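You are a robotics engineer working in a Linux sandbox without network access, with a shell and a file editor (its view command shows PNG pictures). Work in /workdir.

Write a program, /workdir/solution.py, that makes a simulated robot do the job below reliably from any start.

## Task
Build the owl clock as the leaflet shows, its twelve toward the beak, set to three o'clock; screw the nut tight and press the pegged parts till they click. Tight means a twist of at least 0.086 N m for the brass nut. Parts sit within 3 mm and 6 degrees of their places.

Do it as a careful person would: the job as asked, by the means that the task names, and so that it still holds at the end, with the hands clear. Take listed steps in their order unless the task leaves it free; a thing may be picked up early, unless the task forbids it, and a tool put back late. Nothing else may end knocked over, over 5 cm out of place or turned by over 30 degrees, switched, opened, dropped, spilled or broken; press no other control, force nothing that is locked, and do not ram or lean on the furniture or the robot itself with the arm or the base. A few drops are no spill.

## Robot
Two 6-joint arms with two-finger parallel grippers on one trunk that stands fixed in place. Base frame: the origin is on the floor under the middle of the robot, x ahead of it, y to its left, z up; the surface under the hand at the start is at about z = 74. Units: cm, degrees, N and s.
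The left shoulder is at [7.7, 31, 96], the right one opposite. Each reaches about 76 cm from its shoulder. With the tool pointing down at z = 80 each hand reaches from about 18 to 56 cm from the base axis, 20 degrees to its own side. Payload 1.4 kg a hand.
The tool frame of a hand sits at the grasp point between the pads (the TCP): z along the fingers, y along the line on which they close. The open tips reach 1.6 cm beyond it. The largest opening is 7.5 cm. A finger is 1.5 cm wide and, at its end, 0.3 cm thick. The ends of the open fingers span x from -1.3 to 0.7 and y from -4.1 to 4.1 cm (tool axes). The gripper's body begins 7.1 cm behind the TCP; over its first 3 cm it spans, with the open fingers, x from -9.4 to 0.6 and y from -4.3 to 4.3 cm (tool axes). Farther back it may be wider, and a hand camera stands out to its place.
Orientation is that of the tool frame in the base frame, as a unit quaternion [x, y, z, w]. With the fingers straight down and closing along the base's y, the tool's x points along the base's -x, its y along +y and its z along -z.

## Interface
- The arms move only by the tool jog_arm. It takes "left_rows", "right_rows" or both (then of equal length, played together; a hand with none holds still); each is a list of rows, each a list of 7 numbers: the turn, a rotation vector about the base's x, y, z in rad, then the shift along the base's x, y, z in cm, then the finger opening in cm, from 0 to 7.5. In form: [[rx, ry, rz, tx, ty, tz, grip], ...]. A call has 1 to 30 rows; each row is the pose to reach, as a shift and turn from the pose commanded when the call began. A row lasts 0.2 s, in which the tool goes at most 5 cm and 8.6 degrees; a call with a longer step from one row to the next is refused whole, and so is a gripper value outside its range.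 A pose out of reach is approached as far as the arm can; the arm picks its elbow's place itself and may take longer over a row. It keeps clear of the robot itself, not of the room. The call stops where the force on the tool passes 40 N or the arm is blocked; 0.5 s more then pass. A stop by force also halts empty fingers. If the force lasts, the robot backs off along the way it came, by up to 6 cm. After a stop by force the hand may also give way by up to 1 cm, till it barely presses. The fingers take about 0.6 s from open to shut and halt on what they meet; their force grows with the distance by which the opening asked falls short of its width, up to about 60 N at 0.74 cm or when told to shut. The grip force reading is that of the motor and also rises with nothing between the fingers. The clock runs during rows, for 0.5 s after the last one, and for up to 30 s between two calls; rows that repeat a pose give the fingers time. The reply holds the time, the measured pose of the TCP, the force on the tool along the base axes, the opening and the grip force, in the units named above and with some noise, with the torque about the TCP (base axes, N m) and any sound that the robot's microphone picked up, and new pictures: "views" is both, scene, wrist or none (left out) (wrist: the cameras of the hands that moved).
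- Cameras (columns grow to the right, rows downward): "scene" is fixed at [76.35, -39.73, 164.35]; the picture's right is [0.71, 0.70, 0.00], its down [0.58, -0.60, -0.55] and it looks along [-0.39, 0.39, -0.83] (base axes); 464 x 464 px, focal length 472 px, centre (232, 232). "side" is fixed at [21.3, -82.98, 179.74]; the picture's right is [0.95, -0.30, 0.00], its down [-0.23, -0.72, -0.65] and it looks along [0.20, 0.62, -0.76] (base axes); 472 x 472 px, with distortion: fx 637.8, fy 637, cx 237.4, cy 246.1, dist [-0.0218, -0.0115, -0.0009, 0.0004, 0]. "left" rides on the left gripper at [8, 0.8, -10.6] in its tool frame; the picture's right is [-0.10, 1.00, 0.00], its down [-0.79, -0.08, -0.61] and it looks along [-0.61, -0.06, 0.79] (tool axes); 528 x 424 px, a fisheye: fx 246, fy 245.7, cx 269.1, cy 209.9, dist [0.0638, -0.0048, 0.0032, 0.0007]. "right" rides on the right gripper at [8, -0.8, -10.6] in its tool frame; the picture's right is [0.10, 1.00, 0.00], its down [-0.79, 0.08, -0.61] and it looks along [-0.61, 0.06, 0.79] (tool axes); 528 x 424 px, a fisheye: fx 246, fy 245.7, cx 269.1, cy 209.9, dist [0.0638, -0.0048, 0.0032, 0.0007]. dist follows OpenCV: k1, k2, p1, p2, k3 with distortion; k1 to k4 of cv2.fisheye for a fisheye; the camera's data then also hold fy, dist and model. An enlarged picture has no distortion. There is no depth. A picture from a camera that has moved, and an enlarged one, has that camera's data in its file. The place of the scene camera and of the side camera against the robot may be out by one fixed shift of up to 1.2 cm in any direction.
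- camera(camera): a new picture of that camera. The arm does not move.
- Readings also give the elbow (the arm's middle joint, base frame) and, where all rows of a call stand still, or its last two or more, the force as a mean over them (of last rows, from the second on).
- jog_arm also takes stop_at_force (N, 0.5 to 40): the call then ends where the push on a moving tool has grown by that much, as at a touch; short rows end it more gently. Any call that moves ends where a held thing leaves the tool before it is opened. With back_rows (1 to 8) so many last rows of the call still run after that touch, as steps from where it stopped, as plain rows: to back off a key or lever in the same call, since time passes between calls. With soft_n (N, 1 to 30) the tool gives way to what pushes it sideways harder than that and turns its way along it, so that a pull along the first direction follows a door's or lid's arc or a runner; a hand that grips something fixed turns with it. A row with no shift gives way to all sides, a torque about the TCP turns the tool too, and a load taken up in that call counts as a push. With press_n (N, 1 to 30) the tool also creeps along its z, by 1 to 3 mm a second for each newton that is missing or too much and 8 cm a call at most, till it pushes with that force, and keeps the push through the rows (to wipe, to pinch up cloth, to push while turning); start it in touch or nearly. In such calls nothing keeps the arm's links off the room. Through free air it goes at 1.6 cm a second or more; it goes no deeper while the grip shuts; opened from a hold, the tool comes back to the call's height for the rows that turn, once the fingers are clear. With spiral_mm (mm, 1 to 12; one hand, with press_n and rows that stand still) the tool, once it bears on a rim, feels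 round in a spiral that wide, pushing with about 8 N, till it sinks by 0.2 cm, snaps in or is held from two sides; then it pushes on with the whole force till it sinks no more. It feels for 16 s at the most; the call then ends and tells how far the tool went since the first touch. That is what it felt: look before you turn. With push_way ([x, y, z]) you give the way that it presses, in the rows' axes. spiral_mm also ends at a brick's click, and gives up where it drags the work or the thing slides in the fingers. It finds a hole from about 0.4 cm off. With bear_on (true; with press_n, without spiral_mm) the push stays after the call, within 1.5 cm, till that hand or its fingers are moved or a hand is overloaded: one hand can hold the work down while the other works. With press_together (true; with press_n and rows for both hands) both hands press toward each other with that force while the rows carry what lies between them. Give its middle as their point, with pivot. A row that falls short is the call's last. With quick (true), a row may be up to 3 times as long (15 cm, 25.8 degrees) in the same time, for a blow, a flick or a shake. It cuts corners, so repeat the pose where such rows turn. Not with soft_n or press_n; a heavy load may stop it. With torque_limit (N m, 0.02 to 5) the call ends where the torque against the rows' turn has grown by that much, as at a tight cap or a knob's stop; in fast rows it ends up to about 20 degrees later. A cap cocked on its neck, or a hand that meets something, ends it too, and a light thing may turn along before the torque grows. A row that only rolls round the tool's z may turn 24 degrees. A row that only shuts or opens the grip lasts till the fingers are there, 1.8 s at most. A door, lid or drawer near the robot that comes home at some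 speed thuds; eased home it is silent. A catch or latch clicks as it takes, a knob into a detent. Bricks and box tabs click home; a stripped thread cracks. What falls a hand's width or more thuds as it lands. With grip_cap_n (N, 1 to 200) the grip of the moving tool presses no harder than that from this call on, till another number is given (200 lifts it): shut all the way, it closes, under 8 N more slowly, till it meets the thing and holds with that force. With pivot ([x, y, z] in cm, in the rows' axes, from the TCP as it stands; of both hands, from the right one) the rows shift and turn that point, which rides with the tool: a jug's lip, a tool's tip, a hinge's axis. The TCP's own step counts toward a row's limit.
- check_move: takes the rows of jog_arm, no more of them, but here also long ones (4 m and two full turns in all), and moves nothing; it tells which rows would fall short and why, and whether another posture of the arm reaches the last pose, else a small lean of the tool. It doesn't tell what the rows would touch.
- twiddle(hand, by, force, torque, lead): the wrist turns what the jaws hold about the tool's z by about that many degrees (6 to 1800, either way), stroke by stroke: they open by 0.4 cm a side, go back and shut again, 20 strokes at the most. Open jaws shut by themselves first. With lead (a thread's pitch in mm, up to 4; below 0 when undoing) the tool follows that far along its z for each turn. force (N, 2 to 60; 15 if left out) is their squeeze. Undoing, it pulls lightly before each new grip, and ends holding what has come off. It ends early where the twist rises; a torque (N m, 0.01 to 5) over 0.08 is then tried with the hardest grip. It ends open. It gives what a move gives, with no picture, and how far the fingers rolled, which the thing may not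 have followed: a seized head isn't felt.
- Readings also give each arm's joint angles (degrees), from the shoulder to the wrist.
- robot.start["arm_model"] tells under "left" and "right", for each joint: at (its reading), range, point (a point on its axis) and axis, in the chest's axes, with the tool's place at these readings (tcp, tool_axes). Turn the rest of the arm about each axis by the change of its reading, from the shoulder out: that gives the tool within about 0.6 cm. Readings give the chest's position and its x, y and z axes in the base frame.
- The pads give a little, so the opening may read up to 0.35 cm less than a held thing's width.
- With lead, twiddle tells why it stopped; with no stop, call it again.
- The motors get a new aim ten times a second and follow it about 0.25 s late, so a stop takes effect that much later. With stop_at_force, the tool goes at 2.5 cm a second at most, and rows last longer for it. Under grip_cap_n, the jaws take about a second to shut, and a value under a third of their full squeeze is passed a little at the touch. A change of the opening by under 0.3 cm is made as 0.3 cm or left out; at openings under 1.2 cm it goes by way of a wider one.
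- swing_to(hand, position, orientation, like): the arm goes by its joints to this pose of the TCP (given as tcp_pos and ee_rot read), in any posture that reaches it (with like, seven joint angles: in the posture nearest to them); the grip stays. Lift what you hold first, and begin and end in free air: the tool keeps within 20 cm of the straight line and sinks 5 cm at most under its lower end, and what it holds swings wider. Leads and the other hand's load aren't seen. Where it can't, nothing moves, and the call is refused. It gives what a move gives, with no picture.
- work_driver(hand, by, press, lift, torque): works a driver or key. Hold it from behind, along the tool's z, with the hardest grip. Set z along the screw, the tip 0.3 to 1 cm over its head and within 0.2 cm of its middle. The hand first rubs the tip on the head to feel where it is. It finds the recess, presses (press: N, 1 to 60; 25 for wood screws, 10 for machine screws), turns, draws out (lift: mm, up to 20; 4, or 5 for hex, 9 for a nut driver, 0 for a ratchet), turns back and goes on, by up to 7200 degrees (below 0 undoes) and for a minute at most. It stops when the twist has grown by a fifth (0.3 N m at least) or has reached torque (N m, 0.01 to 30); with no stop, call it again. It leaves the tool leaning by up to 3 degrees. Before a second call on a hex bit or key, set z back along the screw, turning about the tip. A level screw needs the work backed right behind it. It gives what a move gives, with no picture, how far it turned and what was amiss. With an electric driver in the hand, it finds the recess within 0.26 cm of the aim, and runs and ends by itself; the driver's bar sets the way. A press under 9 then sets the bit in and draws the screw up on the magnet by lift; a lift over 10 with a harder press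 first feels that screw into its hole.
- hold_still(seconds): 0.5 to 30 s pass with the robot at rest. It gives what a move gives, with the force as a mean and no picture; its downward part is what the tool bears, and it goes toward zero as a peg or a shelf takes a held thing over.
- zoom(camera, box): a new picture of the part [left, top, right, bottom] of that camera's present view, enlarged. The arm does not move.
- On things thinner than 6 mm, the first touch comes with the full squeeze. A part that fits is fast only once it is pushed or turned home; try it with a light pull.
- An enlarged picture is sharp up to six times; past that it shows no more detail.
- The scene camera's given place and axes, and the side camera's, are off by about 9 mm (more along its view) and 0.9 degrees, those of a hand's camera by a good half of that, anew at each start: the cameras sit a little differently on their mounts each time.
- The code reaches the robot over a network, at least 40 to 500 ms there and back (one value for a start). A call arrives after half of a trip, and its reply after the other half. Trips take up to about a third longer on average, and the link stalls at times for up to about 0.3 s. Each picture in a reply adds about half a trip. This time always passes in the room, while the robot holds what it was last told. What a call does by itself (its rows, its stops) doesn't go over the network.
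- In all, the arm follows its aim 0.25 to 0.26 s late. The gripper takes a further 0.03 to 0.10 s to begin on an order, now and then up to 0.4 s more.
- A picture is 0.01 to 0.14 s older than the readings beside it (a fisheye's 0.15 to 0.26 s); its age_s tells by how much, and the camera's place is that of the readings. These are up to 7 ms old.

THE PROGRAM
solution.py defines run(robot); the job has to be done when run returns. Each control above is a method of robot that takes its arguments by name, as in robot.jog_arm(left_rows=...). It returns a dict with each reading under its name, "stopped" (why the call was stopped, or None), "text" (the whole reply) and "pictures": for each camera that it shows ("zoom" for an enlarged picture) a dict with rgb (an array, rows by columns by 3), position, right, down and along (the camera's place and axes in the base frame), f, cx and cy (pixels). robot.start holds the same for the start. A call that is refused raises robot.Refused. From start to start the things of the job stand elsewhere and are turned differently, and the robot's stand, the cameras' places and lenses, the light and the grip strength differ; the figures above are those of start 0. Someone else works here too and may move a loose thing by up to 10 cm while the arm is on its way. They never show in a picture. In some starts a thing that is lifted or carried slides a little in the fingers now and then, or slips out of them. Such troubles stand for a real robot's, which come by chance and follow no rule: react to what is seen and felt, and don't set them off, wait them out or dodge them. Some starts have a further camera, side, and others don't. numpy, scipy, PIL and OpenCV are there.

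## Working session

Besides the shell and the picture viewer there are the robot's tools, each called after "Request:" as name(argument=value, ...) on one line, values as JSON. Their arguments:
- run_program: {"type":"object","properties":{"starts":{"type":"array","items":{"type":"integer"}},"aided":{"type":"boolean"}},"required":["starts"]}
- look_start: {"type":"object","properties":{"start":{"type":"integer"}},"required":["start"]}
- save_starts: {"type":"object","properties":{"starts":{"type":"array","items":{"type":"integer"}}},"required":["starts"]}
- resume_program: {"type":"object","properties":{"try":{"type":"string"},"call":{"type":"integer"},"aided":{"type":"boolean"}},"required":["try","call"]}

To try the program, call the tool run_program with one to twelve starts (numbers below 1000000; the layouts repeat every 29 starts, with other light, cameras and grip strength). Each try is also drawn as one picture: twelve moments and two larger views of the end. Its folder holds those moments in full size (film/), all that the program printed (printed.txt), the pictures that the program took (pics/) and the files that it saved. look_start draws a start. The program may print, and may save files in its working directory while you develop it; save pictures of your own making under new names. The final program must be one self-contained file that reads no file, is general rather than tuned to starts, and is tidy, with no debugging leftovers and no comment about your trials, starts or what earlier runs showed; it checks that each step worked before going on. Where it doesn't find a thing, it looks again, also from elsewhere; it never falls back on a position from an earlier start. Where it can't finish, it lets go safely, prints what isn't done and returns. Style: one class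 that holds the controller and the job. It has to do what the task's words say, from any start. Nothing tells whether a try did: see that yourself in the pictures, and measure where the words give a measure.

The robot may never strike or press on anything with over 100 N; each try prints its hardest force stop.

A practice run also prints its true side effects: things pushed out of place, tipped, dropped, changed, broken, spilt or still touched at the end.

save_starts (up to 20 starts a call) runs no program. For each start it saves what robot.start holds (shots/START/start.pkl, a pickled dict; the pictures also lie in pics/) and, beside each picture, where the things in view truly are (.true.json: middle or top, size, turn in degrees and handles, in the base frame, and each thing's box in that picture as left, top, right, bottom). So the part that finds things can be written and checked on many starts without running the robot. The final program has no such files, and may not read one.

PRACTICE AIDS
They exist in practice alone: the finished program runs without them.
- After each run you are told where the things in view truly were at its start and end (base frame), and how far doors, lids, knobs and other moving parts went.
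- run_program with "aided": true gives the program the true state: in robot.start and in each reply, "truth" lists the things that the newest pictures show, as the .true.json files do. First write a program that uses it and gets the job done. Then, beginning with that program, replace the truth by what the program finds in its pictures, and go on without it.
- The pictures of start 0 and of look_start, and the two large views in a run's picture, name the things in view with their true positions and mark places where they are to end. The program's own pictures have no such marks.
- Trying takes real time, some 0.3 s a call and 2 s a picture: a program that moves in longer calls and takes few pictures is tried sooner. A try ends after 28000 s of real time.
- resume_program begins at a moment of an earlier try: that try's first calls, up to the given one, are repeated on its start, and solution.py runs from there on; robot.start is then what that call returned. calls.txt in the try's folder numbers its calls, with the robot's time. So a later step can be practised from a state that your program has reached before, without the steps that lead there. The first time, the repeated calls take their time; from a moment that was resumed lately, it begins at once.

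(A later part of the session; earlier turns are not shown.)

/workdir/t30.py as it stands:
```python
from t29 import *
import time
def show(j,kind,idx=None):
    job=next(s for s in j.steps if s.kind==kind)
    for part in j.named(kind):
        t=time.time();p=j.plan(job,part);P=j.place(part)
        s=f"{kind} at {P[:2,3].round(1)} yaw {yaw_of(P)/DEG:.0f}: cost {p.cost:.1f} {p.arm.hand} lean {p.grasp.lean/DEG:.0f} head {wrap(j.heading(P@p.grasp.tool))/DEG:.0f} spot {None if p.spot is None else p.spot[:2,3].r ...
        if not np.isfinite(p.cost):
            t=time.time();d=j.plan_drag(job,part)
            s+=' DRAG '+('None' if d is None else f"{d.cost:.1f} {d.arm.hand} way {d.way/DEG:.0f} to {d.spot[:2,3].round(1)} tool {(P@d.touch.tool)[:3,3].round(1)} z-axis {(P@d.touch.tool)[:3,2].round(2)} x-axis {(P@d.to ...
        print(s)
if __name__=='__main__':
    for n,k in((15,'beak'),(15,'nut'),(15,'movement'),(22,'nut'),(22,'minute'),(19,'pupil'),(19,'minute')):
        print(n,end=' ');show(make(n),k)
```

```bash
cd /workdir && cat src/f_finding.py src/h_job.py
```

```text
    # -------------------------------------------------------------- finding the things

    def viewpoint(self, arm, target, back, height, turn=0., lean=8 * DEG):
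        """The pose at a height that stands back from a target, or as near to that as the arm gets."""
        away, heading = target[:2] - arm.shoulder[:2], bearing(arm.shoulder, target) + turn
        lean -= 2 * DEG * max(0, 25 + back - np.linalg.norm(away))
        for distance in np.arange(max(np.linalg.norm(away) - back, 25), 24, -1.):
            T = upright(*(arm.shoulder[:2] + distance * unit(away)), height, heading, lean)
            if self.room(arm, T) > .3:
                break
        return T

    @staticmethod
    def overviews(arm):
        """Poses from which the arm's half of the table shows: middle, near, far, far middle and by the stand."""
        side = np.sign(arm.shoulder[1])
        views = (33, 10, 99, 20, 22), (27, 32, 99, 0, 20), (47, 32, 97, 0, 28), (46, 12, 96, 20, 26)
        views += (30, 30, 94, 0, -10),
        return [upright(x, 10 + side * y, z, -side * yaw * DEG, lean * DEG) for x, y, z, yaw, lean in views]

    def go_to_view(self, arm, view, height=0.):
        """Takes the hand to a pose from which to look, or as far toward it as the arm gets."""
        with going_on():
            self.travel(arm, view, height)
        self.check_hold(arm)

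    def look_at(self, arm, thing, span=0.):
        """Measures a thing in an enlarged picture. A wide search also checks the movement's tab."""
        picture = self.snap(arm, self.bounds(thing, 1 + span))
        fit = self.measure(arm, picture, thing, span)
        if fit and thing.kind == 'movement' and span > 1.5:
            self.mind_tab(arm, picture, thing)
        return fit

    def look_at_board(self, arm):
        """Measures the board from where the hand is, also where it has been moved."""
        picture = self.snap(arm)
        fit = self.board and self.measure(arm, picture, self.board)
        if fit and fit.score > .62:
            return fit
        found = find_board(top_view(picture, self.camera(arm), self.hand_screens(arm)))
        if found is None:
            return fit
        if self.board is None:
            self.board = self.add_thing('board', found)
            self.loosen(self.board, 4)
        log('  board sought', fit and fit.score, six(inverse(self.place(self.board)) @ found))
        return self.measure(arm, picture, self.board, 1.4, found) or fit

    def seek_board(self, arm):
        """Looks for the board from higher and higher up."""
        views = [self.viewpoint(arm, self.place(self.board)[:3, 3], 6, 91, 0, 16 * DEG)] if self.board else []
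        for view in views + self.overviews(arm):
            self.go_to_view(arm, view)
            if self.look_at_board(arm):
                return
        raise RuntimeError('the owl board is not to be seen')

    def calibrate_arm(self, arm):
        """Learns the arm's errors by looking at the board in postures like those of the work."""
        for back, z, turn, lean in ((4, 90, 0, 12), (2, 85, -50, 0), (2, 85, 50, 0), (4, 86, 0, 28),
                                    (4, 84, 95, 0), (4, 84, -95, 0), (8, 81, 10, 8)):
            middle = apply(self.place(self.board), [0, 4, 0])
            self.go_to_view(arm, self.viewpoint(arm, middle, back, z, turn * DEG, lean * DEG))
            if not self.look_at_board(arm):
                self.seek_board(arm)

    def missing(self, kind):
        return sum(job.kind == kind for job in self.steps) > len(self.named(kind))

    def forget(self, part):
        """Gives up the knowledge of a part, but for the place near which to look for it."""
        self.lost_at = self.place(part)[:3, 3]
        self.things = [thing for thing in self.things if thing is not part]
        for job in self.steps:
            if job.part is part:
                job.part = None

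    def scan(self, arm, near=None, radius=16):
        """Looks over the table from where the hand is and takes in the parts that are missing.

        Within a radius of the place near, a part may also lie on or against other things.
        """
        picture = self.snap(arm)
        self.measure(arm, picture, self.board, 1.)
        back, eye = inverse(self.camera(arm)), self.camera(arm)[:3, 3]
        models = dict(board=MODELS['board'][4:], face=FACE_COLOURS)
        known = [(models.get(thing.kind, thing.model), back @ self.place(thing), 0) for thing in self.lying()]
        blobs = find_blobs(top_view(picture, self.camera(arm), self.hand_screens(arm), known))
        for blob in sorted(blobs, key=lambda blob: (not blob.free, np.linalg.norm(blob.middle - eye))):
            stray = near is not None and np.linalg.norm((blob.middle - near)[:2]) < radius
            if not stray:
                blob.kinds = [kind for kind in blob.kinds if blob.free and .55 < blob.area / LOOKS[kind][1] < 1.7]
            if np.linalg.norm(blob.middle - eye) < 56 and any(map(self.missing, blob.kinds)):
                self.identify(arm, blob, stray)

    def supports(self, eye, point):
        """The heights of the tops that the line of sight to a point on the table passes closely over."""
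        heights, disc = self.relief(margin=0), stack(np.vstack([circle(1.6, 14), circle(.8, 6)]), 0)
        levels = [z for z in np.unique(heights).tolist()
                  if (np.abs(self.gaps(heights, flat(*sighted(eye, point, z), z), disc)) < .02).mean() > .2]
        return levels or [TABLE]

    def fit_kind(self, arm, picture, blob, span, kind, z, tilts=None):
        """Fits a kind of part to a blob, as lying level at a height or tilted about so from it, and rates the fit."""
        camera, screens, model, level = self.camera(arm), self.hand_screens(arm), MODELS[kind], tilts is None
        tilted = pose(turn=(0, 0, 0) if level else (*tilts, 0))
        middle = z + .7 * model[0].radius * np.linalg.norm(tilted[2, :2])
        guess = inverse(camera) @ flat(*sighted(camera[:3, 3], blob.middle, middle), middle) @ tilted
        turns = np.zeros(1) if kind in ROUND else np.arange(0, 360, 8) * DEG
        spread = np.r_[.5, .5, (.2, .01, .01) if level else (.5, .15, .15), 1e-3 if kind in ROUND else .15]
        fits = []
        for sector in turns.reshape(5 if kind in FALLEN and kind not in ROUND else 1, -1):
            fit = Record(pose=guess @ flat(*-middle_of(model)))
            for leeway in (span,) if level else (span, .3):
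                start = search_plane(picture, model, fit.pose, leeway, sector, screens)
                fit = fit_edges(picture, model, start, np.diag(spread ** 2), screens, None, NEAR if level else FAR)
            sunk = max(0, TABLE - apply(camera @ fit.pose, model[0].corners)[:, 2].min())
            merit = fit.score + (.14 - .15 * abs(fit.step[2]) if level else -.3 * sunk)
            if kind in FALLEN:
                merit += .3 * fit.good[fit.edges.body > 0].sum() / 16 - .12
            fits.append(Record(merit=merit, score=fit.score, kind=kind, z=z, level=level, place=camera @ fit.pose))
            note('  kind', kind, z, tilts, fit.score, merit, six(camera @ fit.pose))
        return max(fits, key=lambda fit: fit.merit)

    def identify(self, arm, blob, stray):
        """Takes an enlarged picture of a blob and adds the part whose model fits it best."""
        def fit_as(*hypothesis):
            return self.fit_kind(arm, picture, blob, 1.4 + stray, *hypothesis)

        picture = self.snap(arm, blob.middle + stack(circle(np.sqrt(blob.area) * .7 + 2 + 2 * stray), 0))
        levels, wanted = self.supports(self.camera(arm)[:3, 3], blob.middle), [*filter(self.missing, blob.kinds)]
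        fallen = [kind for kind in FALLEN if own_kind(kind) in wanted and self.lost_at is not None]
        fits = [fit_as(kind, z) for kind in blob.kinds + fallen for z in levels]
        if stray:
            fits += [fit_as(kind, levels[0] + rise, (0, 0)) for kind in blob.kinds for rise in (.5, 1.6)]
        if stray and max(fit.score for fit in fits) < .8:
            fits += [fit_as(kind, levels[0], tilts) for kind in wanted for tilts in STEEP_TILTS]
        best = max(fits, key=lambda fit: fit.merit)
        kind, found = own_kind(best.kind), best.place
        log('blob', blob.middle[:2], round(blob.area, 1), stray, best.kind, best.score, best.level, np.array(levels), six(found))
        if (best.score < .6 or not self.missing(kind)
                or any(np.linalg.norm((self.place(other) - found)[:2, 3]) < 2.3 for other in self.named(kind))):
            return
        x, y, _ = apply(inverse(self.place(self.board)), found[:3, 3])
        on_board = min((plate.planes @ [x, y, .6, 1]).max() for plate in self.board.model[:4]) < 0
        sure = best.level and len(levels) == 1
        place = flat(*found[:2, 3], best.z if sure else max(TABLE, found[2, 3]), yaw_of(found))
        part = self.add_thing(best.kind, place, self.board if on_board else None)
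        if not sure:
            self.tilt(part, found)
        if not self.measure(arm, picture, part, .4):
            self.things.pop()
        elif kind == 'movement':
            self.mind_tab(arm, picture, part)

    def survey(self):
        """Calibrates each arm and camera, and finds the board and the parts."""
        for arm in self.arms[::-1]:
            views = self.overviews(arm)
            self.go_to_view(arm, views[0], 90)
            self.calibrate_camera(arm)
            if not self.look_at_board(arm):
                self.seek_board(arm)
            self.calibrate_arm(arm)
            for view in views[1:3]:
                self.go_to_view(arm, view)
                self.scan(arm)
        for kind in LOOKS:
            self.seek(kind)
        outlines = [apply(self.place(thing), corners_of(thing.model))[:, :2] for thing in self.things]
        self.known_table = cv2.convexHull(np.vstack(outlines).astype('f4'))

    def seek(self, kind, near=None):
        """Looks for the missing parts of a kind: round the place near if given, then everywhere."""
        views = []
        if near is not None:
            views = [(self.working, self.viewpoint(self.working, near, back, z, turn * DEG, lean * DEG))
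                     for back, z, turn, lean in ((6, 92, 0, 12), (14, 94, 25, 24), (0, 90, -30, 16))]
        for arm in sorted(self.arms, key=lambda arm: arm is not self.working):
            views += [(arm, view) for view in self.overviews(arm)[::-1]]
        looks = [(arm, view, near, 16) for arm, view in views]
        looks += [(arm, flat(2, 5, -4) @ view @ spin(2, 15 * DEG), self.place(self.board)[:3, 3], 60)
                  for arm, view in views[:-11:-1]]
        for arm, view, middle, radius in looks:
            if not self.missing(kind):
                return
            arm.grip = 7.5
            self.go_to_view(arm, view)
            self.scan(arm, middle, radius)
        if self.missing(kind):
            raise RuntimeError(f'no {kind} is to be seen')

    # -------------------------------------------------------------- the job

    def bring(self, job):
        """Makes the next move with a part for a step. Returns whether it has come onto its peg."""
        self.seek(job.kind, self.lost_at)
        parts = [part for part in self.named(job.kind) if not part.done]
        parts = [part for part in parts if part.on] or parts
        job.misses += 1
        if parts[-1].kind in STANDING or job.misses % 6 == 0:
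            self.upset(job, parts[-1])
            return False
        plan = min((self.plan(job, part) for part in parts), key=lambda plan: plan.cost)
        log('plan', plan.part.kind, plan.arm.hand, plan.grasp.lean / DEG, plan.cost, six(self.place(plan.part))[[0, 1, 5]],
            plan.spot is not None and six(plan.spot)[[0, 1, 5]])
        if not np.isfinite(plan.cost):
            if any(np.isfinite(self.placing_costs(arm, job, plan.part)[0]).any() for arm in self.arms):
                self.drag(job, plan.part)
            else:
                self.shift_board()
            return False
        job.tried.append((plan.arm, plan.grasp))
        self.pick(plan.arm, plan.part, plan.grasp)
        job.misses = 0
        if plan.spot is not None:
            self.lay_down(plan.arm, plan.spot)
            return False
        self.clicked = False
        try:
            self.thread_on(plan.arm, job, plan.turn)
        except InterruptedError:
            if not self.clicked:
                raise
        job.part = plan.part
        self.drive_home(plan.arm, job)
        if not (self.clicked or self.is_on_peg(plan.arm, job)):
            job.part = None
            raise InterruptedError(f'the {job.kind} has not gone onto its peg')
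        if job.kind != 'nut':
            self.let_go(plan.arm, self.board)
            self.rise(plan.arm, 3)
        return True

    def find_on_seat(self, job):
        """Checks a step's part from where the hand is, and if need be from other sides."""
        arm = self.working
        for turn in (None, -40, 40):
            if turn:
                arm.grip = 7.5
                self.go_to_view(arm, self.viewpoint(arm, self.goal_of(job)[:3, 3], 3, 85, turn * DEG))
            seat = self.check_seat(arm, job)
            if seat:
                return seat
        return None

    def true_up(self, job):
        """Takes a part that is still loose on its peg and turns it till it points the right way."""
        costs = [self.placing_costs(arm, job, job.part)[0] for arm in self.arms]
        index, best = np.unravel_index(np.argmin(costs), np.shape(costs))
        arm = self.arms[index]
        self.take(arm, job.part, GRASPS[job.kind][best])
        self.turn_true(arm, job, DEG)
        if job.clicks:
            self.drive_home(arm, job)
        self.relax(arm)
        self.let_go(arm, self.board)
        self.rise(arm, 3)

    def make_fast(self, job):
        """Sees to it that a part on its peg has clicked home, sits low and points the right way.

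        One that sits low and does not click under hard presses has gone home unheard, unless it is
        the movement, which may be wedged, or a flat part that has fallen and may be upside down.
        """
        if job.kind == 'face':
            self.named('movement')[0].model = SHAFT_ABOVE_FACE
        if job.kind == 'nut':
            return self.screw_nut(job)
        part, presses = job.part, 2 if job.kind in TOPS else 0
        for attempt in range(9):
            seat, loose = self.find_on_seat(job), job.clicks and not self.clicked
            if not seat and not (loose and attempt == 0 and job.kind in POINTERS):
                self.lose(part, 'is not on its peg')
            high, suspect = not seat or seat.height > .25, job.kind in FLAT and part.strayed
            if seat and not self.clicked and abs(seat.turn) > min(2 + .8 * attempt, 5.5) * DEG:
                self.true_up(job)
            elif (loose or high) and presses:
                presses -= 1
                self.press_from_above(job)
            elif not self.clicked and (high or suspect or job.kind == 'movement'):
                part.kind, job.part = 'overturned ' * suspect + job.kind, None
                raise InterruptedError(f'the {job.kind} does not go home, and is taken off again')
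            else:
                doubts = {'was not heard to click': loose, 'sits high': high, 'is askew': abs(seat.turn) > 6 * DEG}
                self.flaws += [f'the {job.kind} {doubt}' for doubt, true in doubts.items() if true]
                return
        raise RuntimeError(f'the {job.kind} cannot be turned true')

    def tick_off(self, job):
        """Marks a step as done. A clock hand is from now on taken to be centred on the shaft."""
        part = job.part
        part.done, part.z = True, job.place[2, 3]
        if job.kind in POINTERS:
            seat = flat(*self.goal_of(job)[:3, 3], yaw_of(self.place(part)))
            self.put(part, seat, self.named('movement')[0], .008)
            self.spread[part.slots[2:4], part.slots[2:4]] += [(2 * DEG) ** 2, .04 ** 2]

    def install(self, job):
        """Does one step of the leaflet, and goes on after setbacks."""
        for _ in range(30):
            with going_on():
                self.empty_hand()
                if job.part or self.bring(job):
                    self.make_fast(job)
                    return self.tick_off(job)
        raise RuntimeError(f'the {job.kind} cannot be put in its place')

    def prepare_board(self):
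        for _ in range(4):
            with going_on():
                return self.shift_board()

    def withdraw(self):
        """Lets go of what is held, and takes the hand away from the work."""
        for _ in range(3):
            with contextlib.suppress(*TROUBLES, self.robot.Refused):
                self.empty_hand()
                return self.park(self.working)

    def build(self):
        try:
            self.survey()
            self.prepare_board()
            for job in self.steps:
                self.install(job)
            print(', but '.join(['The owl clock is built', *self.flaws]) + '.')
        except (*TROUBLES, self.robot.Refused) as reason:
            left = [job.kind for job in self.steps if not (job.part and job.part.done)]
            print(f'Giving up: {reason}. Not done: {", ".join(left)}.')
        self.withdraw()


def run(robot):
    OwlClockBuilder(robot).build()
```

```bash
cd /workdir && sed -n 1,260p src/g_handling.py
```

```text
    # -------------------------------------------------------------- taking and laying down

    def lose(self, part, reason):
        if part is not self.board:
            self.forget(part)
        raise InterruptedError(f'the {part.kind} {reason}')

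    def is_pegged(self, part):
        return any(part is job.part for job in self.steps)

    def reach_for(self, arm, part, tool, height):
        """Brings the tool down from a height to a pose that is given in a part's frame, correcting by sight."""
        planned, pegged = self.place(part), self.is_pegged(part)
        self.travel(arm, raised(planned @ tool, 5))
        if part.on or part is self.board:
            self.look_at_board(arm)
        if not (pegged or self.look_at(arm, part, 1.8)):
            self.lose(part, 'is not where it was')
        change = step_between(planned, self.place(part))
        if np.linalg.norm(change[:2]) > 1.2 or abs(change[5]) > 12 * DEG:
            raise InterruptedError(f'the {part.kind} lies a little elsewhere')
        self.approach(arm, self.place(part) @ tool, height)
        if not (self.look_at(arm, part) or pegged or self.look_at(arm, part, 1.)):
            self.lose(part, 'has gone from under the hand')
        self.come_down(arm, self.place(part) @ tool, height)

    def hold(self, arm, part):
        part.taken = part.in_hand = inverse(self.tool(arm)) @ self.place(part)
        part.width, part.slid, arm.holds = arm.gap, False, part

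    def take(self, arm, part, grasp):
        """Shuts the fingers on a part with a grasp."""
        arm.grip = opening = self.opening(part, grasp)
        self.reach_for(arm, part, grasp.tool, grasp.high - grasp.low + .6)
        log('gripping at', six(inverse(self.place(part) @ grasp.tool) @ self.tool(arm)))
        self.set_grip(arm, 0, grip_cap_n=FIRM_GRIP if part.kind in ('movement', *POINTERS) else CARRY_GRIP)
        self.loosen(part, .3)
        self.look_at(arm, part, 0 if self.is_pegged(part) else .6)
        aside = step_between(self.tool(arm), self.place(part) @ grasp.tool)[0]
        log('gap', arm.gap, grasp.width, aside)
        if not -.5 < arm.gap - grasp.width < .3 or abs(aside) > .65:
            self.set_grip(arm, opening)
            raise InterruptedError(f'the fingers have missed the {part.kind}')
        self.hold(arm, part)

    def look_at_held(self, arm, picture=None):
        if not self.measure_held(arm, picture):
            raise InterruptedError(f'the {arm.holds.kind} has slid in the fingers')

    def pick(self, arm, part, grasp):
        self.take(arm, part, grasp)
        self.rise(arm, 1.8)
        self.look_at_held(arm)
        log('lifted', six(grasp.tool @ part.taken), six(grasp.tool @ part.in_hand), SCORES[-1:])

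    def let_go(self, arm, on=None, spare=1.):
        part = arm.holds
        place = self.place(part)
        arm.holds = None
        self.put(part, place, on, .3)
        self.set_grip(arm, arm.gap + spare)

    def lay_down(self, arm, spot):
        """Lays the held part down at a spot. One that was turned, or doesn't show there, has to be found anew."""
        part, bad_spots = arm.holds, self.bad_spots
        self.bad_spots = np.vstack([bad_spots, spot[:2, 3]])
        self.travel(arm, raised(spot @ inverse(part.in_hand), 2.5))
        self.measure_held(arm)
        self.approach(arm, spot @ inverse(part.in_hand), .8)
        self.dip(arm, (self.place(part) - spot)[2, 3] + .2)
        self.let_go(arm)
        part.z, self.bad_spots = TABLE, bad_spots
        self.rise(arm, 3)
        if spot[2, 2] < .9 or not self.look_at(arm, part, 1.2):
            self.forget(part)
        if spot[2, 2] < .9 and own_kind(part.kind) in FLAT:
            self.sweep(self.plan_sweep(apply(spot, corners_of(part.model)), [bearing((0, 0), spot[:2, 2])], 2.))

    def put_aside(self, arm):
        """Lays the held part on the nearest free spot that the hand reaches, to be examined anew."""
        part = arm.holds
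        grasp = Record(tool=inverse(part.in_hand), width=part.width)
        spots = self.free_spots(part, np.arange(0, 360, 20) * DEG)
        costs = self.grasp_costs(arm, [grasp], raised(spots, .2), self.surroundings(part), 1.1)[:, 0]
        costs += np.linalg.norm((spots - self.place(part))[:, :2, 3], axis=1) / 15
        self.lay_down(arm, spots[costs.argmin()])
        self.forget(part)

    def drag(self, job, part):
        """Slides a part that no grasp reaches along with the fingertips."""
        plan = self.plan_drag(job, part)
        job.drags.append(plan.way if plan else 0.)
        if plan is None:
            self.lose(part, 'is hard to get at')
        arm, touch, z = plan.arm, plan.touch, self.place(part)[2, 3]
        arm.grip = touch.width
        self.reach_for(arm, part, touch.tool, 1.6)
        self.push(arm, 4)
        path = self.line(arm, self.tool(arm), plan.spot @ touch.tool)
        self.glide(arm, [q + self.strain(arm, 4, q) for q in path], speed=1.)
        log('dragged', arm.hand, touch.cost, six(self.place(part)), six(self.tool(arm) @ inverse(touch.tool)), force(self, arm))
        moved = self.tool(arm) @ inverse(touch.tool)
        self.put(part, flat(*moved[:2, 3], z, yaw_of(moved)), part.on)
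        self.relax(arm)
        self.rise(arm, 4)
        if not self.look_at(arm, part, 1.8):
            self.lose(part, 'has not kept up with the fingertips')

    def sweep(self, plan):
        """Draws the fingertips level through the place where a thing stands, to push it over or along."""
        if not np.isfinite(plan.cost):
            return
        arm, arm.grip = plan.arm, 0.
        self.travel(arm, raised(plan.start, 5), 83)
        self.approach(arm, plan.start, 1.5)
        self.come_down(arm, plan.start, 1.5, .4)
        self.shift(arm, plan.end, speed=.8)
        log('swept', arm.hand, plan.way / DEG, plan.cost, six(plan.start), six(inverse(plan.end) @ self.tool(arm)))
        self.rise(arm, 4)

    def upset(self, job, part):
        """Gives a push to a part that stands on edge, or that may do so or lean on something."""
        def plan():
            return self.plan_sweep(apply(self.place(part), corners_of(part.model)), ways, height, part)

        ways = [way for way in np.arange(0, 360, 30) * DEG if not job.drags or abs(np.sin(way - job.drags[-1])) > .7]
        height = (1.4, .5)[len(job.drags) % 2]
        if part.kind in STANDING:
            ways, height = yaw_of(self.place(part)) + np.array([0, np.pi]), 1.9
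        first = plan()
        job.drags.append(first.way)
        if np.isfinite(first.cost):
            self.go_to_view(first.arm, raised(first.start, 5))
            self.look_at(first.arm, part, 1.2)
            self.sweep(plan())
        self.forget(part)

    def shift_board(self):
        """Where pegs lie out of reach, takes the board by its frame and slides it a little."""
        plan = self.plan_board_shift()
        if plan is None:
            return
        arm, tool = plan.arm, plan.grasp.tool
        self.take(arm, self.board, plan.grasp)
        try:
            self.shift(arm, plan.spot @ tool, 1.)
            lag = step_between(self.place(self.board), plan.spot)
            self.shift(arm, nudge(plan.spot, lag * [1, 1, 0, 0, 0, 1]) @ tool, 1.)
            log('board shifted', lag / UNITS, step_between(self.place(self.board), plan.spot) / UNITS)
            self.relax(arm)
        finally:
            self.let_go(arm)
            self.board.z = TABLE
        self.seek_board(arm)

    def empty_hand(self):
        """After a setback, gets rid of what the working hand holds, or takes note that it is gone."""
        arm = self.working
        part = arm.holds
        if part is None:
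            return
        if self.is_pegged(part):
            self.let_go(arm, self.board)
            self.rise(arm, 3)
        elif arm.gap < part.width - .35:
            self.forget(part)
            arm.holds = None
        else:
            self.put_aside(arm)

    # -------------------------------------------------------------- fitting a part

    def shaft_marks(self):
        """The things that show where the shaft is: the movement, and the hands that sit on it."""
        return [thing for kind in ('movement', *POINTERS) for thing in self.named(kind) if thing.done]

    def look_at_work(self, arm, job):
        """Measures the board, the held part and, if it is to go on the shaft, what shows of that."""
        part, before = arm.holds, self.goal_of(job)
        if not self.look_at_board(arm):
            self.rise(arm, 3)
            self.seek_board(arm)
            return False
        goal = self.goal_of(job)
        picture = self.snap(arm, np.vstack([self.bounds(part, 1), apply(goal, stack(circle(2.5), 0))]))
        self.look_at_held(arm, picture)
        for thing in self.shaft_marks() if job.top > 6 else [self.board]:
            self.measure(arm, picture, thing)
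            note('mark', thing.kind, SCORES[-1], FITS[0].step / UNITS, self.state[thing.slots], (self.goal_of(job) - goal)[:3, 3])
        tips = apply(inverse(part.in_hand), self.hand_points(arm, arm.gap))[:, 2].min()
        if tips < -.15 or part.slid and job.kind in POINTERS + ('cap',):
            raise InterruptedError(f'the {job.kind} has slid in the fingers')
        note('look', SCORES[-3:], six(inverse(part.taken) @ part.in_hand))
        return np.linalg.norm((goal - before)[:2, 3]) < 1

    def mouth(self, job, turn):
        """The part's pose where it just meets its peg or shaft."""
        return raised(self.goal_of(job) @ flat(yaw=turn), job.top - job.place[2, 3])

    def depth(self, arm, job):
        """How far the held part has passed the top of its peg or shaft."""
        return (self.mouth(job, 0) - self.place(arm.holds))[2, 3]

    def tool_for(self, arm, place):
        """The tool's pose with the held part at a place, tilted a little if the arm would be too stretched."""
        outward = flat(*place[:3, 3], bearing(arm.shoulder, place[:3, 3]))
        tools = outward @ spin(1, np.linspace(0, -3, 13) * DEG) @ inverse(outward) @ place @ inverse(arm.holds.in_hand)
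        return next((tool for tool in tools if self.solve(arm, tool)[1] > 1.2), tools[-1])

    def come_over_peg(self, arm, job, turn):
        """Carries the held part to 2 cm above its peg."""
        for _ in range(4):
            tool = self.tool_for(arm, self.mouth(job, turn))
            if min(self.room(arm, raised(tool, height)) for height in (job.place[2, 3] - job.top, 2)) < -.04:
                break
            self.travel(arm, raised(tool, 2))
            if self.look_at_work(arm, job):
                return
        raise InterruptedError(f'the {job.kind} cannot be put in as it is held')

    def thread_on(self, arm, job, turn):
        """Lowers the held part over its peg or shaft. Each miss tells where the peg is not."""
        def catches(offsets):
            distances = np.linalg.norm(OFFSETS - offsets[..., None, :], axis=-1)
            return 1 / (1 + (distances / job.slack) ** 6)

        self.come_over_peg(arm, job, turn)
        along = flat(yaw=self.heading(self.tool(arm)))[:2, :2]
        belief = (1 + (((OFFSETS @ along + [.02, 0]) / [.09, .06]) ** 2).sum(1) / 4) ** -3
        for _ in range(12):
            chances = catches(OFFSETS) @ belief
            for count in range(12):
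                aim = flat(*OFFSETS[chances.argmax()]) @ self.mouth(job, turn)
                self.approach(arm, self.tool_for(arm, aim), HOVER)
                if count == 0 and not self.look_at_work(arm, job):
                    self.come_over_peg(arm, job, turn)
                    continue
                landing = self.landing(arm, self.mouth(job, turn), arm.holds.in_hand)
                if catches(landing) @ belief > chances.max() * (.85 - .05 * count):
                    break
            else:
                raise InterruptedError('the hand does not settle over the peg')
            self.dip(arm, .7 - self.depth(arm, job))
            for newtons, least in ((4, -1), (9, .13)):
                if least < self.depth(arm, job) < job.sunk + .08 and not self.clicked:
                    self.push(arm, newtons)
            log('dip', job.kind, _, count, landing @ along, 0, self.depth(arm, job))
            if self.depth(arm, job) > job.sunk or self.clicked:
                return
            if self.depth(arm, job) > .13:
                self.shift(arm, raised(self.tool(arm), 1), speed=.5)
            belief = belief * (1 - .85 * catches(landing))
        raise InterruptedError(f'the {job.kind} does not find its peg')

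    def slide_down(self, arm, job):
        """Slides a part down its peg till it is near its seat. Where the shaft catches it, it is jiggled."""
        def way_left():
            return (self.goal_of(job) - self.place(arm.holds))[:3, 3]
```

```bash
cd /workdir && sed -n 260,490p src/g_handling.py
```

```text
        for attempt, aside in enumerate(JIGGLE if job.top > 6 else JIGGLE[:2]):
            if self.clicked or -way_left()[2] < job.stop:
                break
            if attempt and job.top > 6:
                self.shift(arm, raised(self.tool(arm), .3), speed=.3)
            beyond = min(.5, .3 * attempt + (-.05 if job.kind == 'face' else .3))
            self.shift(arm, pose(way_left() + aside - [0, 0, beyond]) @ self.tool(arm), speed=.4)
            log('slid', way_left())
        return -way_left()[2] < job.stop

    def turn_true(self, arm, job, tolerance):
        """Turns the held part on its peg till it points the right way."""
        for _ in range(4):
            self.measure_held(arm)
            turn = wrap(yaw_of(self.goal_of(job)) - yaw_of(self.place(job.part)))
            log('true up', turn / DEG, SCORES[-1], rel(self, job.kind))
            if abs(turn) < tolerance or self.clicked and job.kind in POINTERS:
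                break
            self.turn_held(arm, turn, 0, .5)

    def drive_home(self, arm, job):
        """Slides the held part down its peg and presses it till it clicks, unless it is caught on the shaft."""
        if (self.slide_down(arm, job) or job.top < 6) and job.clicks and not self.clicked:
            self.set_grip(arm, 0, grip_cap_n=FIRM_GRIP)
            if job.kind in POINTERS:
                self.turn_true(arm, job, 2.5 * DEG)
            self.press_home(arm, (5, 9, 13, 17, 21, 25)[:4 if job.kind in POINTERS else 6])

    def is_on_peg(self, arm, job):
        """Whether a part that has not clicked, and may have slid in the fingers, sits well down on its peg."""
        self.measure_held(arm)
        self.look_at_board(arm)
        aside = np.linalg.norm((self.place(arm.holds) - self.goal_of(job))[:2, 3])
        least = job.sunk if job.clicks else job.top - job.place[2, 3] - job.stop - .45
        log('on peg?', job.kind, SCORES[-1], aside, self.depth(arm, job), least)
        return aside < .7 and self.depth(arm, job) > least

    def press_home(self, arm, forces):
        """Presses harder and harder till it clicks."""
        for newtons in forces:
            if self.clicked:
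                break
            self.push(arm, newtons)
            log('push', newtons, force(self, arm), self.tool(arm)[2, 3])
            if self.cut_short:
                break
        self.relax(arm)

    def press_from_above(self, job):
        """Presses a part that sits on its peg with the fingertips.

        They come down on an arc that leads toward the shoulder, so they straddle the shaft across that way.
        """
        part, (top, gap) = job.part, TOPS[job.kind]
        here, touches = self.place(part), touch_table(0, 0, top, gap)
        on_shaft = job.kind in POINTERS + ('movement',)
        maps = [self.relief(part, margin) for margin in (.1, .4)] if job.top < 6 else []
        costs = [self.grasp_costs(arm, touches, here[None], maps, 0)[0]
                 + [(touch.lean / DEG / 12) ** 2
                    + 6 * on_shaft * abs(np.sin(yaw_of(here) + touch.heading - bearing(arm.shoulder, here[:3, 3])))
                    for touch in touches] for arm in self.arms]
        index, best = np.unravel_index(np.argmin(costs), np.shape(costs))
        arm, tool = self.arms[index], touches[best].tool
        height = max(.6, (SHAFT_TOP if on_shaft else job.top) + .4 - part.z - top)
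        arm.grip = gap
        self.travel(arm, raised(here @ tool, height + 2.4))
        if not self.look_at_board(arm):
            self.seek_board(arm)
            self.travel(arm, raised(self.place(part) @ tool, height + 2.4))
        self.approach(arm, self.place(part) @ tool, height)
        self.come_down(arm, self.place(part) @ tool, height, .1)
        self.press_home(arm, (6, 12, 17, 22, 26, 30, 34) if job.clicks else (4, 8))
        self.rise(arm, height + 2.4)

    def check_seat(self, arm, job):
        """Looks at a part on its peg. Returns how high above its seat it sits and how far it is turned."""
        part = job.part
        if not self.look_at_board(arm):
            self.seek_board(arm)
        picture = self.snap(arm, self.bounds(part, 1.5))
        if job.top > 6:
            self.measure(arm, picture, self.named('movement')[0])
        goal = self.goal_of(job)
        seat = flat(*goal[:2, 3], self.place(part)[2, 3], yaw_of(self.place(part)))
        spread = np.diag([.035, .035, .3, .01, .01, 1e-3 if part.kind in ROUND else .1]) ** 2
        guess, screens = inverse(self.camera(arm)) @ seat, self.screens(arm, part)
        turns = [0.] if part.kind in ROUND else np.arange(-8, 9) * 4 * DEG
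        model = [body for body in part.model if body.lines != 'hole' or part.kind == 'nut']
        starts = (guess, inverse(self.camera(arm)) @ flat(*goal[:3, 3], yaw_of(seat)),
                  search_plane(picture, model, guess, .5, turns, screens))
        fit = max((fit_edges(picture, model, guess, spread, screens, start, FAR) for start in starts),
                  key=lambda fit: fit.score)
        log('seat', job.kind, fit.score, fit.step / UNITS, part.z - job.place[2, 3], rel(self, job.kind))
        telling = fit.good[fit.edges.body == TWELVE_MARK].sum() if part.kind == 'face' else fit.count
        if fit.score < .5 or telling < 14 or np.linalg.norm(fit.step[:2]) > .25:
            return None
        found = nudge(seat, fit.step)
        self.put(part, flat(*found[:3, 3], yaw_of(found)), self.board, .05)
        turn = 0. if part.kind in ROUND else wrap(yaw_of(found) - yaw_of(goal))
        return Record(height=(found - goal)[2, 3], turn=turn)

    # -------------------------------------------------------------- the nut

    @staticmethod
    def heading(tool):
        return np.arctan2(-tool[0, 1], tool[1, 1])

    def plan_strokes(self, place):
        """The arm, the lean and the two headings between which the nut can be turned farthest."""
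        plans = []
        for arm, lean in itertools.product(self.arms, LEANS[LEANS >= 0]):
            outward = bearing(arm.shoulder, place[:3, 3])
            headings = outward + np.arange(110, -111, -5) * DEG
            tool = tool_on_part(Record(x=0, y=0, heading=0, low=NUT_HOLD, high=.7), lean)
            tools = pose(place[:3, 3]) @ spin(2, headings) @ tool
            free = np.minimum(self.room(arm, tools), self.room(arm, raised(tools, 2.5))) > .2
            runs = [[heading for _, heading in run]
                    for fits, run in itertools.groupby(zip(free, headings), lambda pair: pair[0]) if fits]
            longest = max(runs, key=len, default=[outward])
            plans.append(Record(arm=arm, lean=lean, tool=tool, outward=outward, start=longest[0], end=longest[-1]))
        return max(plans, key=lambda plan: plan.start - plan.end - 3 * plan.lean)

    def turn_to(self, strokes, heading):
        """The angle by which the hand has to turn to a heading within the strokes' range."""
        return heading - strokes.outward - wrap(self.heading(self.tool(strokes.arm)) - strokes.outward)

    def swing_round(self, arm, tool, centre, angle):
        """The joints' path that turns a tool pose by an angle about the vertical through a centre."""
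        return [self.joints_for(arm, pose(centre) @ flat(yaw=turn) @ pose(-centre) @ tool)
                for turn in np.linspace(0, angle, int(abs(angle) / (6 * DEG)) + 2)]

    def turn_held(self, arm, angle, force, speed):
        """Turns the held part about its own axis while pressing it down. Returns how far it went."""
        before = self.tool(arm)
        path = self.swing_round(arm, before, self.place(arm.holds)[:3, 3], angle)
        self.glide(arm, [q + self.strain(arm, force, q) for q in path], speed)
        return wrap(self.heading(self.tool(arm)) - self.heading(before) - angle / 2) + angle / 2

    def retake_nut(self, job, strokes, heading, grip):
        """Turns the open hand to a heading above the nut, looks at it and takes it anew."""
        def goal():
            return flat(*self.goal_of(job)[:2, 3], self.place(nut)[2, 3], heading) @ strokes.tool

        arm, nut = strokes.arm, job.part
        above, arm.grip = raised(self.tool(arm), 1.8), 4.4
        if np.linalg.norm((goal() - above)[:2, 3]) > 2:
            self.travel(arm, raised(goal(), 3))
        else:
            self.glide(arm, self.swing_round(arm, above, self.place(nut)[:3, 3], self.turn_to(strokes, heading)))
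        self.approach(arm, goal(), 1.2)
        expected = nut.z
        if not self.check_seat(arm, job):
            if not self.find_on_seat(job):
                self.lose(nut, 'is not on the shaft')
            raise InterruptedError('the nut did not show from the hand')
        nut.z = max(job.place[2, 3], expected + .4 * (nut.z - expected))
        if np.linalg.norm(self.landing(arm, goal())) > 1.:
            raise InterruptedError('the nut is no longer under the hand')
        self.come_down(arm, goal(), 1.2, deep=nut.z + NUT_HOLD - job.place[2, 3] - .13)
        log('retake', nut.z, six(inverse(goal()) @ self.tool(arm)), rel(self, 'face'))
        self.set_grip(arm, 0, grip_cap_n=grip)
        self.put(nut, flat(*self.goal_of(job)[:2, 3], self.place(nut)[2, 3]), self.board, .05)
        self.hold(arm, nut)

    def stroke(self, job, strokes):
        """Turns the nut through one stroke, near its seat in short turns. Returns whether it is tight.

        The twist that is read includes the joints' friction, so it is set against that of earlier turns.
        """
        arm, nut, seat = strokes.arm, job.part, job.place[2, 3]
        height, firm, twist = min(self.place(nut)[2, 3] - TABLE - seat, NUT_RUN), 0, 0.
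        for _ in range(30):
            left = self.turn_to(strokes, strokes.end)
            if firm == 2 or left > -5 * DEG:
                break
            if .5 < twist / NUT_TWIST < 1 and height < .1:
                self.set_grip(arm, 0, grip_cap_n=FIRM_GRIP)
            far = (height - .09) / NUT_PITCH * 2 * np.pi
            angle = max(left, -5 * DEG if twist > NUT_TWIST / 2 else min(-far, -15 * DEG))
            turned = self.turn_held(arm, angle, force=3 if height > .45 else 1, speed=3 if far > 1 else 1)
            height += turned / (2 * np.pi) * NUT_PITCH
            self.twists.append(self.reply[arm.hand + '_ft_torque'][2])
            twist = (self.twists[-1] - np.percentile(self.twists, 40)) * (height < .17)
            firm = firm + 1 if twist > NUT_TWIST else 0
            log('turned', round(height, 3), angle / DEG, self.twists[-1], firm, rel(self, 'nut'))
        self.relax(arm)
        self.let_go(arm, self.board, 2.)
        nut.z = seat + max(0, height)
        return firm == 2

    def slacken_nut(self, job, strokes):
        self.retake_nut(job, strokes, strokes.end, FIRM_GRIP)
        self.turn_held(strokes.arm, min(110 * DEG, strokes.start - strokes.end), 0, 1)
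        self.relax(strokes.arm)
        self.let_go(strokes.arm, self.board, 2.)
        self.rise(strokes.arm, 3)

    def screw_nut(self, job):
        """Screws the nut down stroke by stroke, and sees to it that the face under it stays true.

        The fingers slip on the nut before the thread takes harm.
        """
        strokes = self.plan_strokes(self.goal_of(job))
        face = next(other for other in self.steps if other.kind == 'face')
        arm, grip, seat = strokes.arm, NUT_GRIP, job.place[2, 3]
        for _ in range(int(20 * np.pi / (strokes.start - strokes.end + .1)) + 8):
            if arm.holds is None:
                self.retake_nut(job, strokes, strokes.start, grip)
            tight = self.stroke(job, strokes)
            if job.part.z <= seat:
                grip = min(grip + 5, FIRM_GRIP)
            if job.part.z > seat + .15:
                continue
            self.rise(arm, 3)
            found = self.find_on_seat(face)
            if found and abs(found.turn) > (4.5 if tight else 2.5) * DEG:
                if tight:
                    self.slacken_nut(job, strokes)
                self.true_up(face)
            elif tight:
                return
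        raise RuntimeError('the nut does not get tight')
```

```bash
cd /workdir && cat ed.py && cat t41.py t31.py && cat build.py && cat devsol.py && ls runs | tail -30
```

```text
def sub(p,*pairs):
    s=open(p).read()
    for a,b in pairs:
        assert a in s,(p,a)
        s=s.replace(a,b,1)
    open(p,'w').write(s)
def between(p,a,b,new):
    s=open(p).read();i=s.index(a);k=s.index(b,i) if b else len(s)
    open(p,'w').write(s[:i]+new+s[k:])
"offline: top views and blobs of saved wide pictures (camera as read, no calibration): t41.py run pics..."
from t30 import *
def load(run,name):
    p=json.load(open(f'runs/{run}/pics/{name}.json'));p['rgb']=np.array(Image.open(f'runs/{run}/pics/{name}.png').convert('RGB'));p['smooth']=cv2.GaussianBlur(p['rgb'].astype('f4'),(0,0),.7);return p
def render(v,blobs):
    im=np.zeros(MAP_SHAPE+(3,),'u1');im[v['shown']>0]=60
    for k,c in dict(bare=(150,150,150),blue=(60,140,220),navy=(0,0,160),dark=(0,90,0),white=(255,255,255),warm=(255,120,0)).items():im[v[k]>0]=c
    for b in blobs:
        c=map_cells(b.middle);cv2.circle(im,(int(c[1]),int(c[0])),14,(0,255,0) if b.free else (255,0,255),1)
    return im[::-1,::-1]
if __name__=='__main__':
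    run=sys.argv[1];j=make(int(run.split('start')[1])%29);ims=[]
    for name in sys.argv[2:]:
        p=load(run,name);arm=j.arms[name.endswith('right')];cam=j.camera_reading(p)
        v=top_view(p,cam,j.hand_screens(arm));B=find_blobs(v);ims.append(np.hstack([render(v,B)[:,130:],np.array(Image.fromarray(p['rgb']).resize((591,475)))]))
        print(name,[(b.middle[:2].round(0).tolist(),round(b.area,1),b.kinds,bool(b.free)) for b in B if b.middle[0]<27])
    Image.fromarray(np.vstack(ims)).save('tmp/m.png')
"offline walk through a layout: plans of each step with the earlier parts in place"
from t30 import *
def walk(n,only=None):
    j=make(n);s=j.plan_board_shift()
    if s:j.put(j.board,s.spot);print('board shift',s.spot[:2,3].round(1),yaw_of(s.spot)/DEG)
    for job in j.steps:
        parts=[p for p in j.named(job.kind) if not p.done]
        if only is None or job.kind in only:
            t=time.time();p=min((j.plan(job,q) for q in parts),key=lambda p:p.cost);part=p.part;P=j.place(part)
            s=f"{n} {job.kind} at {P[:2,3].round(1)}: cost {p.cost:.1f} {p.arm.hand} lean {p.grasp.lean/DEG:.0f} head {wrap(j.heading(P@p.grasp.tool))/DEG:.0f} spot {None if p.spot is None else p.spot[:2,3].round(0)}"
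            if not np.isfinite(p.cost):
                d=j.plan_drag(job,part)
                s+=' DRAG '+('None' if d is None else f"{d.cost:.1f} {d.arm.hand} way {d.way/DEG:.0f} to {d.spot[:2,3].round(1)} tool {(P@d.touch.tool)[:3,3].round(1)} z-axis {(P@d.touch.tool)[:3,2].round(2)} c {d.touch.cost:.1f}")
            if only or p.grasp.lean<0 or p.cost>12:print(s,f'{time.time()-t:.1f}s',flush=True)
        else:part=min(parts,key=lambda p:j.place(p)[0,3])
        j.put(part,j.goal_of(job),j.board);part.done=True;job.part=part
if __name__=='__main__':
    walk(19,('pupil','minute'))
    for n in range(23):walk(n)
"""build.py: src/*.py -> final.py without log()/note() statements; reports unused and unknown names, long lines"""
import ast,glob,builtins,symtable,re
s=''.join(open(f).read() for f in sorted(glob.glob('/workdir/src/*.py')));L=s.splitlines(True);drop=set()
for n in ast.walk(ast.parse(s)):
    if isinstance(n,ast.Expr) and isinstance(n.value,ast.Call) and isinstance(n.value.func,ast.Name) and n.value.func.id in('log','note'):
        drop|=set(range(n.lineno-1,n.end_lineno))
s=''.join(l for i,l in enumerate(L) if i not in drop).rstrip('\n')+'\n'
open('/workdir/final.py','w').write(s);T=ast.parse(s)
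ns={};exec(compile(s,'final','exec'),ns)
loads={n.id for n in ast.walk(T) if isinstance(n,ast.Name) and isinstance(n.ctx,ast.Load)};attrs={n.attr for n in ast.walk(T) if isinstance(n,ast.Attribute) and isinstance(n.ctx,ast.Load)}
print('unused globals',[k for k in ns if k not in loads and k not in('__builtins__','__doc__','run')])
def walk(t):
    for y in t.get_symbols():
        if y.is_global() and y.is_referenced() and y.get_name() not in ns and not hasattr(builtins,y.get_name()) and t.get_name()!='top':print('UNKNOWN',t.get_name(),y.get_name())
    for c in t.get_children():walk(c)
walk(symtable.symtable(s,'final','exec'))
C=ns['OwlClockBuilder']
for f in ast.walk(T):
    if isinstance(f,ast.FunctionDef):
        if f.name in vars(C) and f.name not in attrs and f.name!='__init__':print('unused method',f.name)
        ld={n.id for n in ast.walk(f) if isinstance(n,ast.Name) and isinstance(n.ctx,ast.Load)}
        st={n.id for n in ast.walk(f) if isinstance(n,ast.Name) and isinstance(n.ctx,ast.Store)}|{a.arg for a in f.args.args}
        if st-ld-{'_'}:print('unused in',f.name,st-ld-{'_'})
own={n.attr for n in ast.walk(T) if isinstance(n,ast.Attribute) and isinstance(n.value,ast.Name) and n.value.id=='self' and isinstance(n.ctx,ast.Store)}
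for n in ast.walk(T):
    if isinstance(n,ast.Attribute) and isinstance(n.value,ast.Name) and n.value.id=='self' and n.attr not in own and not hasattr(C,n.attr):print('NO ATTRIBUTE',n.attr,n.lineno)
print('lines',s.count('\n'),'long',[(i+1,len(l)) for i,l in enumerate(s.splitlines()) if len(l)>120])
import sys
sys.path.insert(0,'/workdir')
from dev import *
def run(robot):
    j=OwlClockBuilder(tap(robot));instrument(j);j.build();final(j)
047_start15
047_start16
047_start19
047_start22
048_start19
048_start4
048_start48
048_start77
049_start4
049_start45
049_start46
049_start47
049_start48
049_start49
049_start50
049_start73
050_start45
051_start16
051_start44
051_start45
051_start51
052_start189
052_start193
052_start23
052_start24
052_start25
052_start26
052_start27
052_start28
054_start24
```

```bash
cd /workdir && grep -n "movement\|Setback\|push\|on peg" runs/052_start23/printed.txt | head -40; ls runs/052_start23; grep -n "out of reach\|stopped" runs/052_start23/calls.txt | head -40
```

```text
1:Setback: the movement has gone from under the hand.
2:Setback: the movement has not gone onto its peg.
3:Setback: the movement has not gone onto its peg.
4:Setback: the movement has not gone onto its peg.
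5:Setback: the movement has not gone onto its peg.
6:Setback: the movement has not gone onto its peg.
calls.txt
film
film.png
pics
printed.txt
solution.py
```

```bash
cd /workdir && wc -l runs/052_start23/calls.txt; sed -n 1,5p runs/052_start23/calls.txt; cat runs/052_start23/printed.txt; cat dev.py | head -80; cat t30.py
```

```text
1538 runs/052_start23/calls.txt
1 0.9 s swing_to
2 3.9 s jog_arm
3 4.9 s swing_to
4 7.9 s jog_arm
5 8.9 s jog_arm
Setback: the movement has gone from under the hand.
Setback: the movement has not gone onto its peg.
Setback: the movement has not gone onto its peg.
Setback: the movement has not gone onto its peg.
Setback: the movement has not gone onto its peg.
Setback: the movement has not gone onto its peg.
The owl clock is built.
"""development wrapper: concatenates src/*.py, logs calls and fits"""
import re,glob,os,pickle,sys,time
import numpy as np
from PIL import Image
np.set_printoptions(precision=3,suppress=True,linewidth=170)
def source(): return ''.join(open(f).read() for f in sorted(glob.glob('/workdir/src/*.py')))
import linecache
_s=source();linecache.cache['owl']=(len(_s),None,_s.splitlines(True),'owl')
exec(compile(_s,'owl','exec'),globals())
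NAMES={'owl wing':'wing','owl foot':'foot','owl beak':'beak','eye disc':'eye','owl pupil':'pupil','clock movement':'movement','clock face':'face','brass nut':'nut','centre cap':'cap','hour hand':'hour','minute hand':'minute','owl board':'board'}
MID=dict(wing=-.8,foot=-.35,beak=-.5,movement=.7,hour=1.38,minute=2.17,board=3.95)
def truepose(t):
    k=NAMES[t['name']];return flat(t['centre'][0],t['centre'][1],t['foot_top_z'][0],(t['yaw']-(90 if k=='hour' else 0))*DEG)@flat(0,-MID.get(k,0))
def six(T): return np.r_[T[:3,3],turn_of(T)/DEG].round(2)
def drawfit(picture,fit,crop=True,size=400):
    im=picture['rgb'].copy();u=project(picture,apply(fit.pose,fit.edges.points));k=1.
    if crop and len(u):
        c=(u.max(0)+u.min(0))/2;s=max(40,np.ptp(u,axis=0).max()/2*1.25+10);k=size/(2*s)
        im=cv2.warpAffine(im,np.array([[k,0,-(c[0]-s)*k+(k-1)/2],[0,k,-(c[1]-s)*k+(k-1)/2]]),(size,size),flags=cv2.INTER_CUBIC);u=(u-c+s)*k
    for p,g in zip(u,fit.good):cv2.circle(im,(int(p[0]),int(p[1])),1,(0,255,0) if g else (255,0,255),-1)
    return im
class Tap:
    """counts calls; keeps last truth"""
    def __init__(s,r):s._r=r;s.start=r.start;s.Refused=r.Refused;s.n=0;s.truth=r.start.get('truth');s.log=[];s.drop=None
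    def __getattr__(s,name):
        def f(**k):
            if name=='jog_arm' and s.drop:
                s.drop[0]-=1
                if s.drop[0]==0:
                    rows=k.get('left_rows') or k['right_rows'];i=int(s.drop[1]*(len(rows)-1));rows+=[list(rows[-1]) for _ in range(min(30-len(rows),max(0,i+8-len(rows))))]
                    for row in rows[i:i+4]:row[6]=min(7.5,s.drop[2]+1.5)
                    log('DROP at row',i,'of',len(rows));s.drop=None
            r=getattr(s._r,name)(**k);s.n+=1
            if r.get('truth'):s.truth=r['truth']
            odd=[l for l in r.get('text','').splitlines() if not re.match(r'(time_s|(left|right)_[a-z_ ]+|stops so far|chest \w+):|(left|right) joints allow',l)]
            if name in('zoom','camera'):odd=[l for l in odd if 'heard' in l]
            if odd or r.get('stopped'):log('   ',name,r.get('stopped'),'|',' / '.join(odd)[:400])
            s.log.append((name,k,{a:b for a,b in r.items() if a!='pictures'}))
            return r
        return f
    def __getstate__(s):return {}
    def __setstate__(s,d):pass
BEST={};SCORES=[];FITS=[None];SAVE=[True];TAP=[None]
_fit=fit_edges
def fit_edges(picture,model,*a,**k):
    f=_fit(picture,model,*a,**k);FITS[0]=f;SCORES.append((round(float(f.score),2),int(f.count)))
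    if SAVE[0] and TAP[0]:
        kind=next((n for n,m in MODELS.items() if m is model),'shaft' if model is SHAFT_ABOVE_FACE else next((n+'_seat' for n,m in MODELS.items() if m[0] is model[0]),'fingers'));os.makedirs('fits',exist_ok=True)
        name=f'fits/{TAP[0].n:04d}_{kind.replace(" ","-")}'
        if f.score>=BEST.get(name,0):
            BEST[name]=f.score;Image.fromarray(drawfit(picture,f)).save(name+'.jpg',quality=88)
            if kind!='board' or f.score<.6:
                ok,png=cv2.imencode('.png',picture['rgb']);pickle.dump(({x:png if x=='rgb' else y for x,y in picture.items() if x!='smooth'},kind,(a[0],a[1],None,*a[3:]),k),open(name+'.pk2','wb'))
    return f
def tap(robot):TAP[0]=Tap(robot);return TAP[0]
def checkpoint(job,name):
    d={k:v for k,v in vars(job).items() if k not in('robot','reply')};pickle.dump((d,job.robot.start,job.robot.n),open(name+'.pkl','wb'));log('CHECKPOINT',name)
def restore(cls,robot,path):
    d,start,n=pickle.load(open(path,'rb'));job=cls.__new__(cls);vars(job).update(d);job.robot=tap(robot);job.reply=robot.start;job.robot.start=start;job.robot.n=n
    for t in job.things:t.model=SHAFT_ABOVE_FACE if t.kind=='movement' and job.named('face')[0].done else MODELS[t.kind]
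    return job
def log(*a):
    with open('log.txt','a') as f:print(f'[{TAP[0].n if TAP[0] else 0}]',*[np.round(x,2) if isinstance(x,(np.ndarray,float,np.floating)) else x for x in a],file=f if TAP[0] else None)
def rel(j,kind):
    "true pose of the named things in the true board frame"
    T=[t for t in j.robot.truth or [] if t['name']=='owl board']
    if not T:return None
    B=inverse(truepose(T[0]));return [(six(B@truepose(t))[[0,1,2,5]].tolist(),t['tilt']) for t in j.robot.truth if NAMES.get(t['name'])==kind and np.linalg.norm((B@truepose(t))[:2,3])<13]
def force(j,arm):return np.array(j.reply.get(arm.hand+'_mean force') or j.reply[arm.hand+'_contact_force'])
UNITS=np.array([1,1,1,DEG,DEG,DEG])
def note(*a):
    with open('notes.txt','a') as f:print(f'[{TAP[0].n if TAP[0] else 0}]',*[np.round(x,2) if isinstance(x,(np.ndarray,float,np.floating)) else x for x in a],file=f)

_print=print
def print(*a,**k):
    if 'file' not in k and TAP[0]:log('PRINT',*a);a=(f'[{TAP[0].n}]',)+a
    _print(*a,**k)
def instrument(j):
    "checkpoints and comparisons with the truth"
    C=OwlClockBuilder;install,survey=C.install,C.survey
from t29 import *
import time
def show(j,kind,idx=None):
    job=next(s for s in j.steps if s.kind==kind)
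    for part in j.named(kind):
        t=time.time();p=j.plan(job,part);P=j.place(part)
        s=f"{kind} at {P[:2,3].round(1)} yaw {yaw_of(P)/DEG:.0f}: cost {p.cost:.1f} {p.arm.hand} lean {p.grasp.lean/DEG:.0f} head {wrap(j.heading(P@p.grasp.tool))/DEG:.0f} spot {None if p.spot is None else p.spot[:2,3].round(0)} {time.time()-t:.1f}s"
        if not np.isfinite(p.cost):
            t=time.time();d=j.plan_drag(job,part)
            s+=' DRAG '+('None' if d is None else f"{d.cost:.1f} {d.arm.hand} way {d.way/DEG:.0f} to {d.spot[:2,3].round(1)} tool {(P@d.touch.tool)[:3,3].round(1)} z-axis {(P@d.touch.tool)[:3,2].round(2)} x-axis {(P@d.touch.tool)[:3,0].round(2)} gap {d.touch.width} c {d.touch.cost:.1f}")+f' {time.time()-t:.1f}s'
        print(s)
if __name__=='__main__':
    for n,k in((15,'beak'),(15,'nut'),(15,'movement'),(22,'nut'),(22,'minute'),(19,'pupil'),(19,'minute')):
        print(n,end=' ');show(make(n),k)
```

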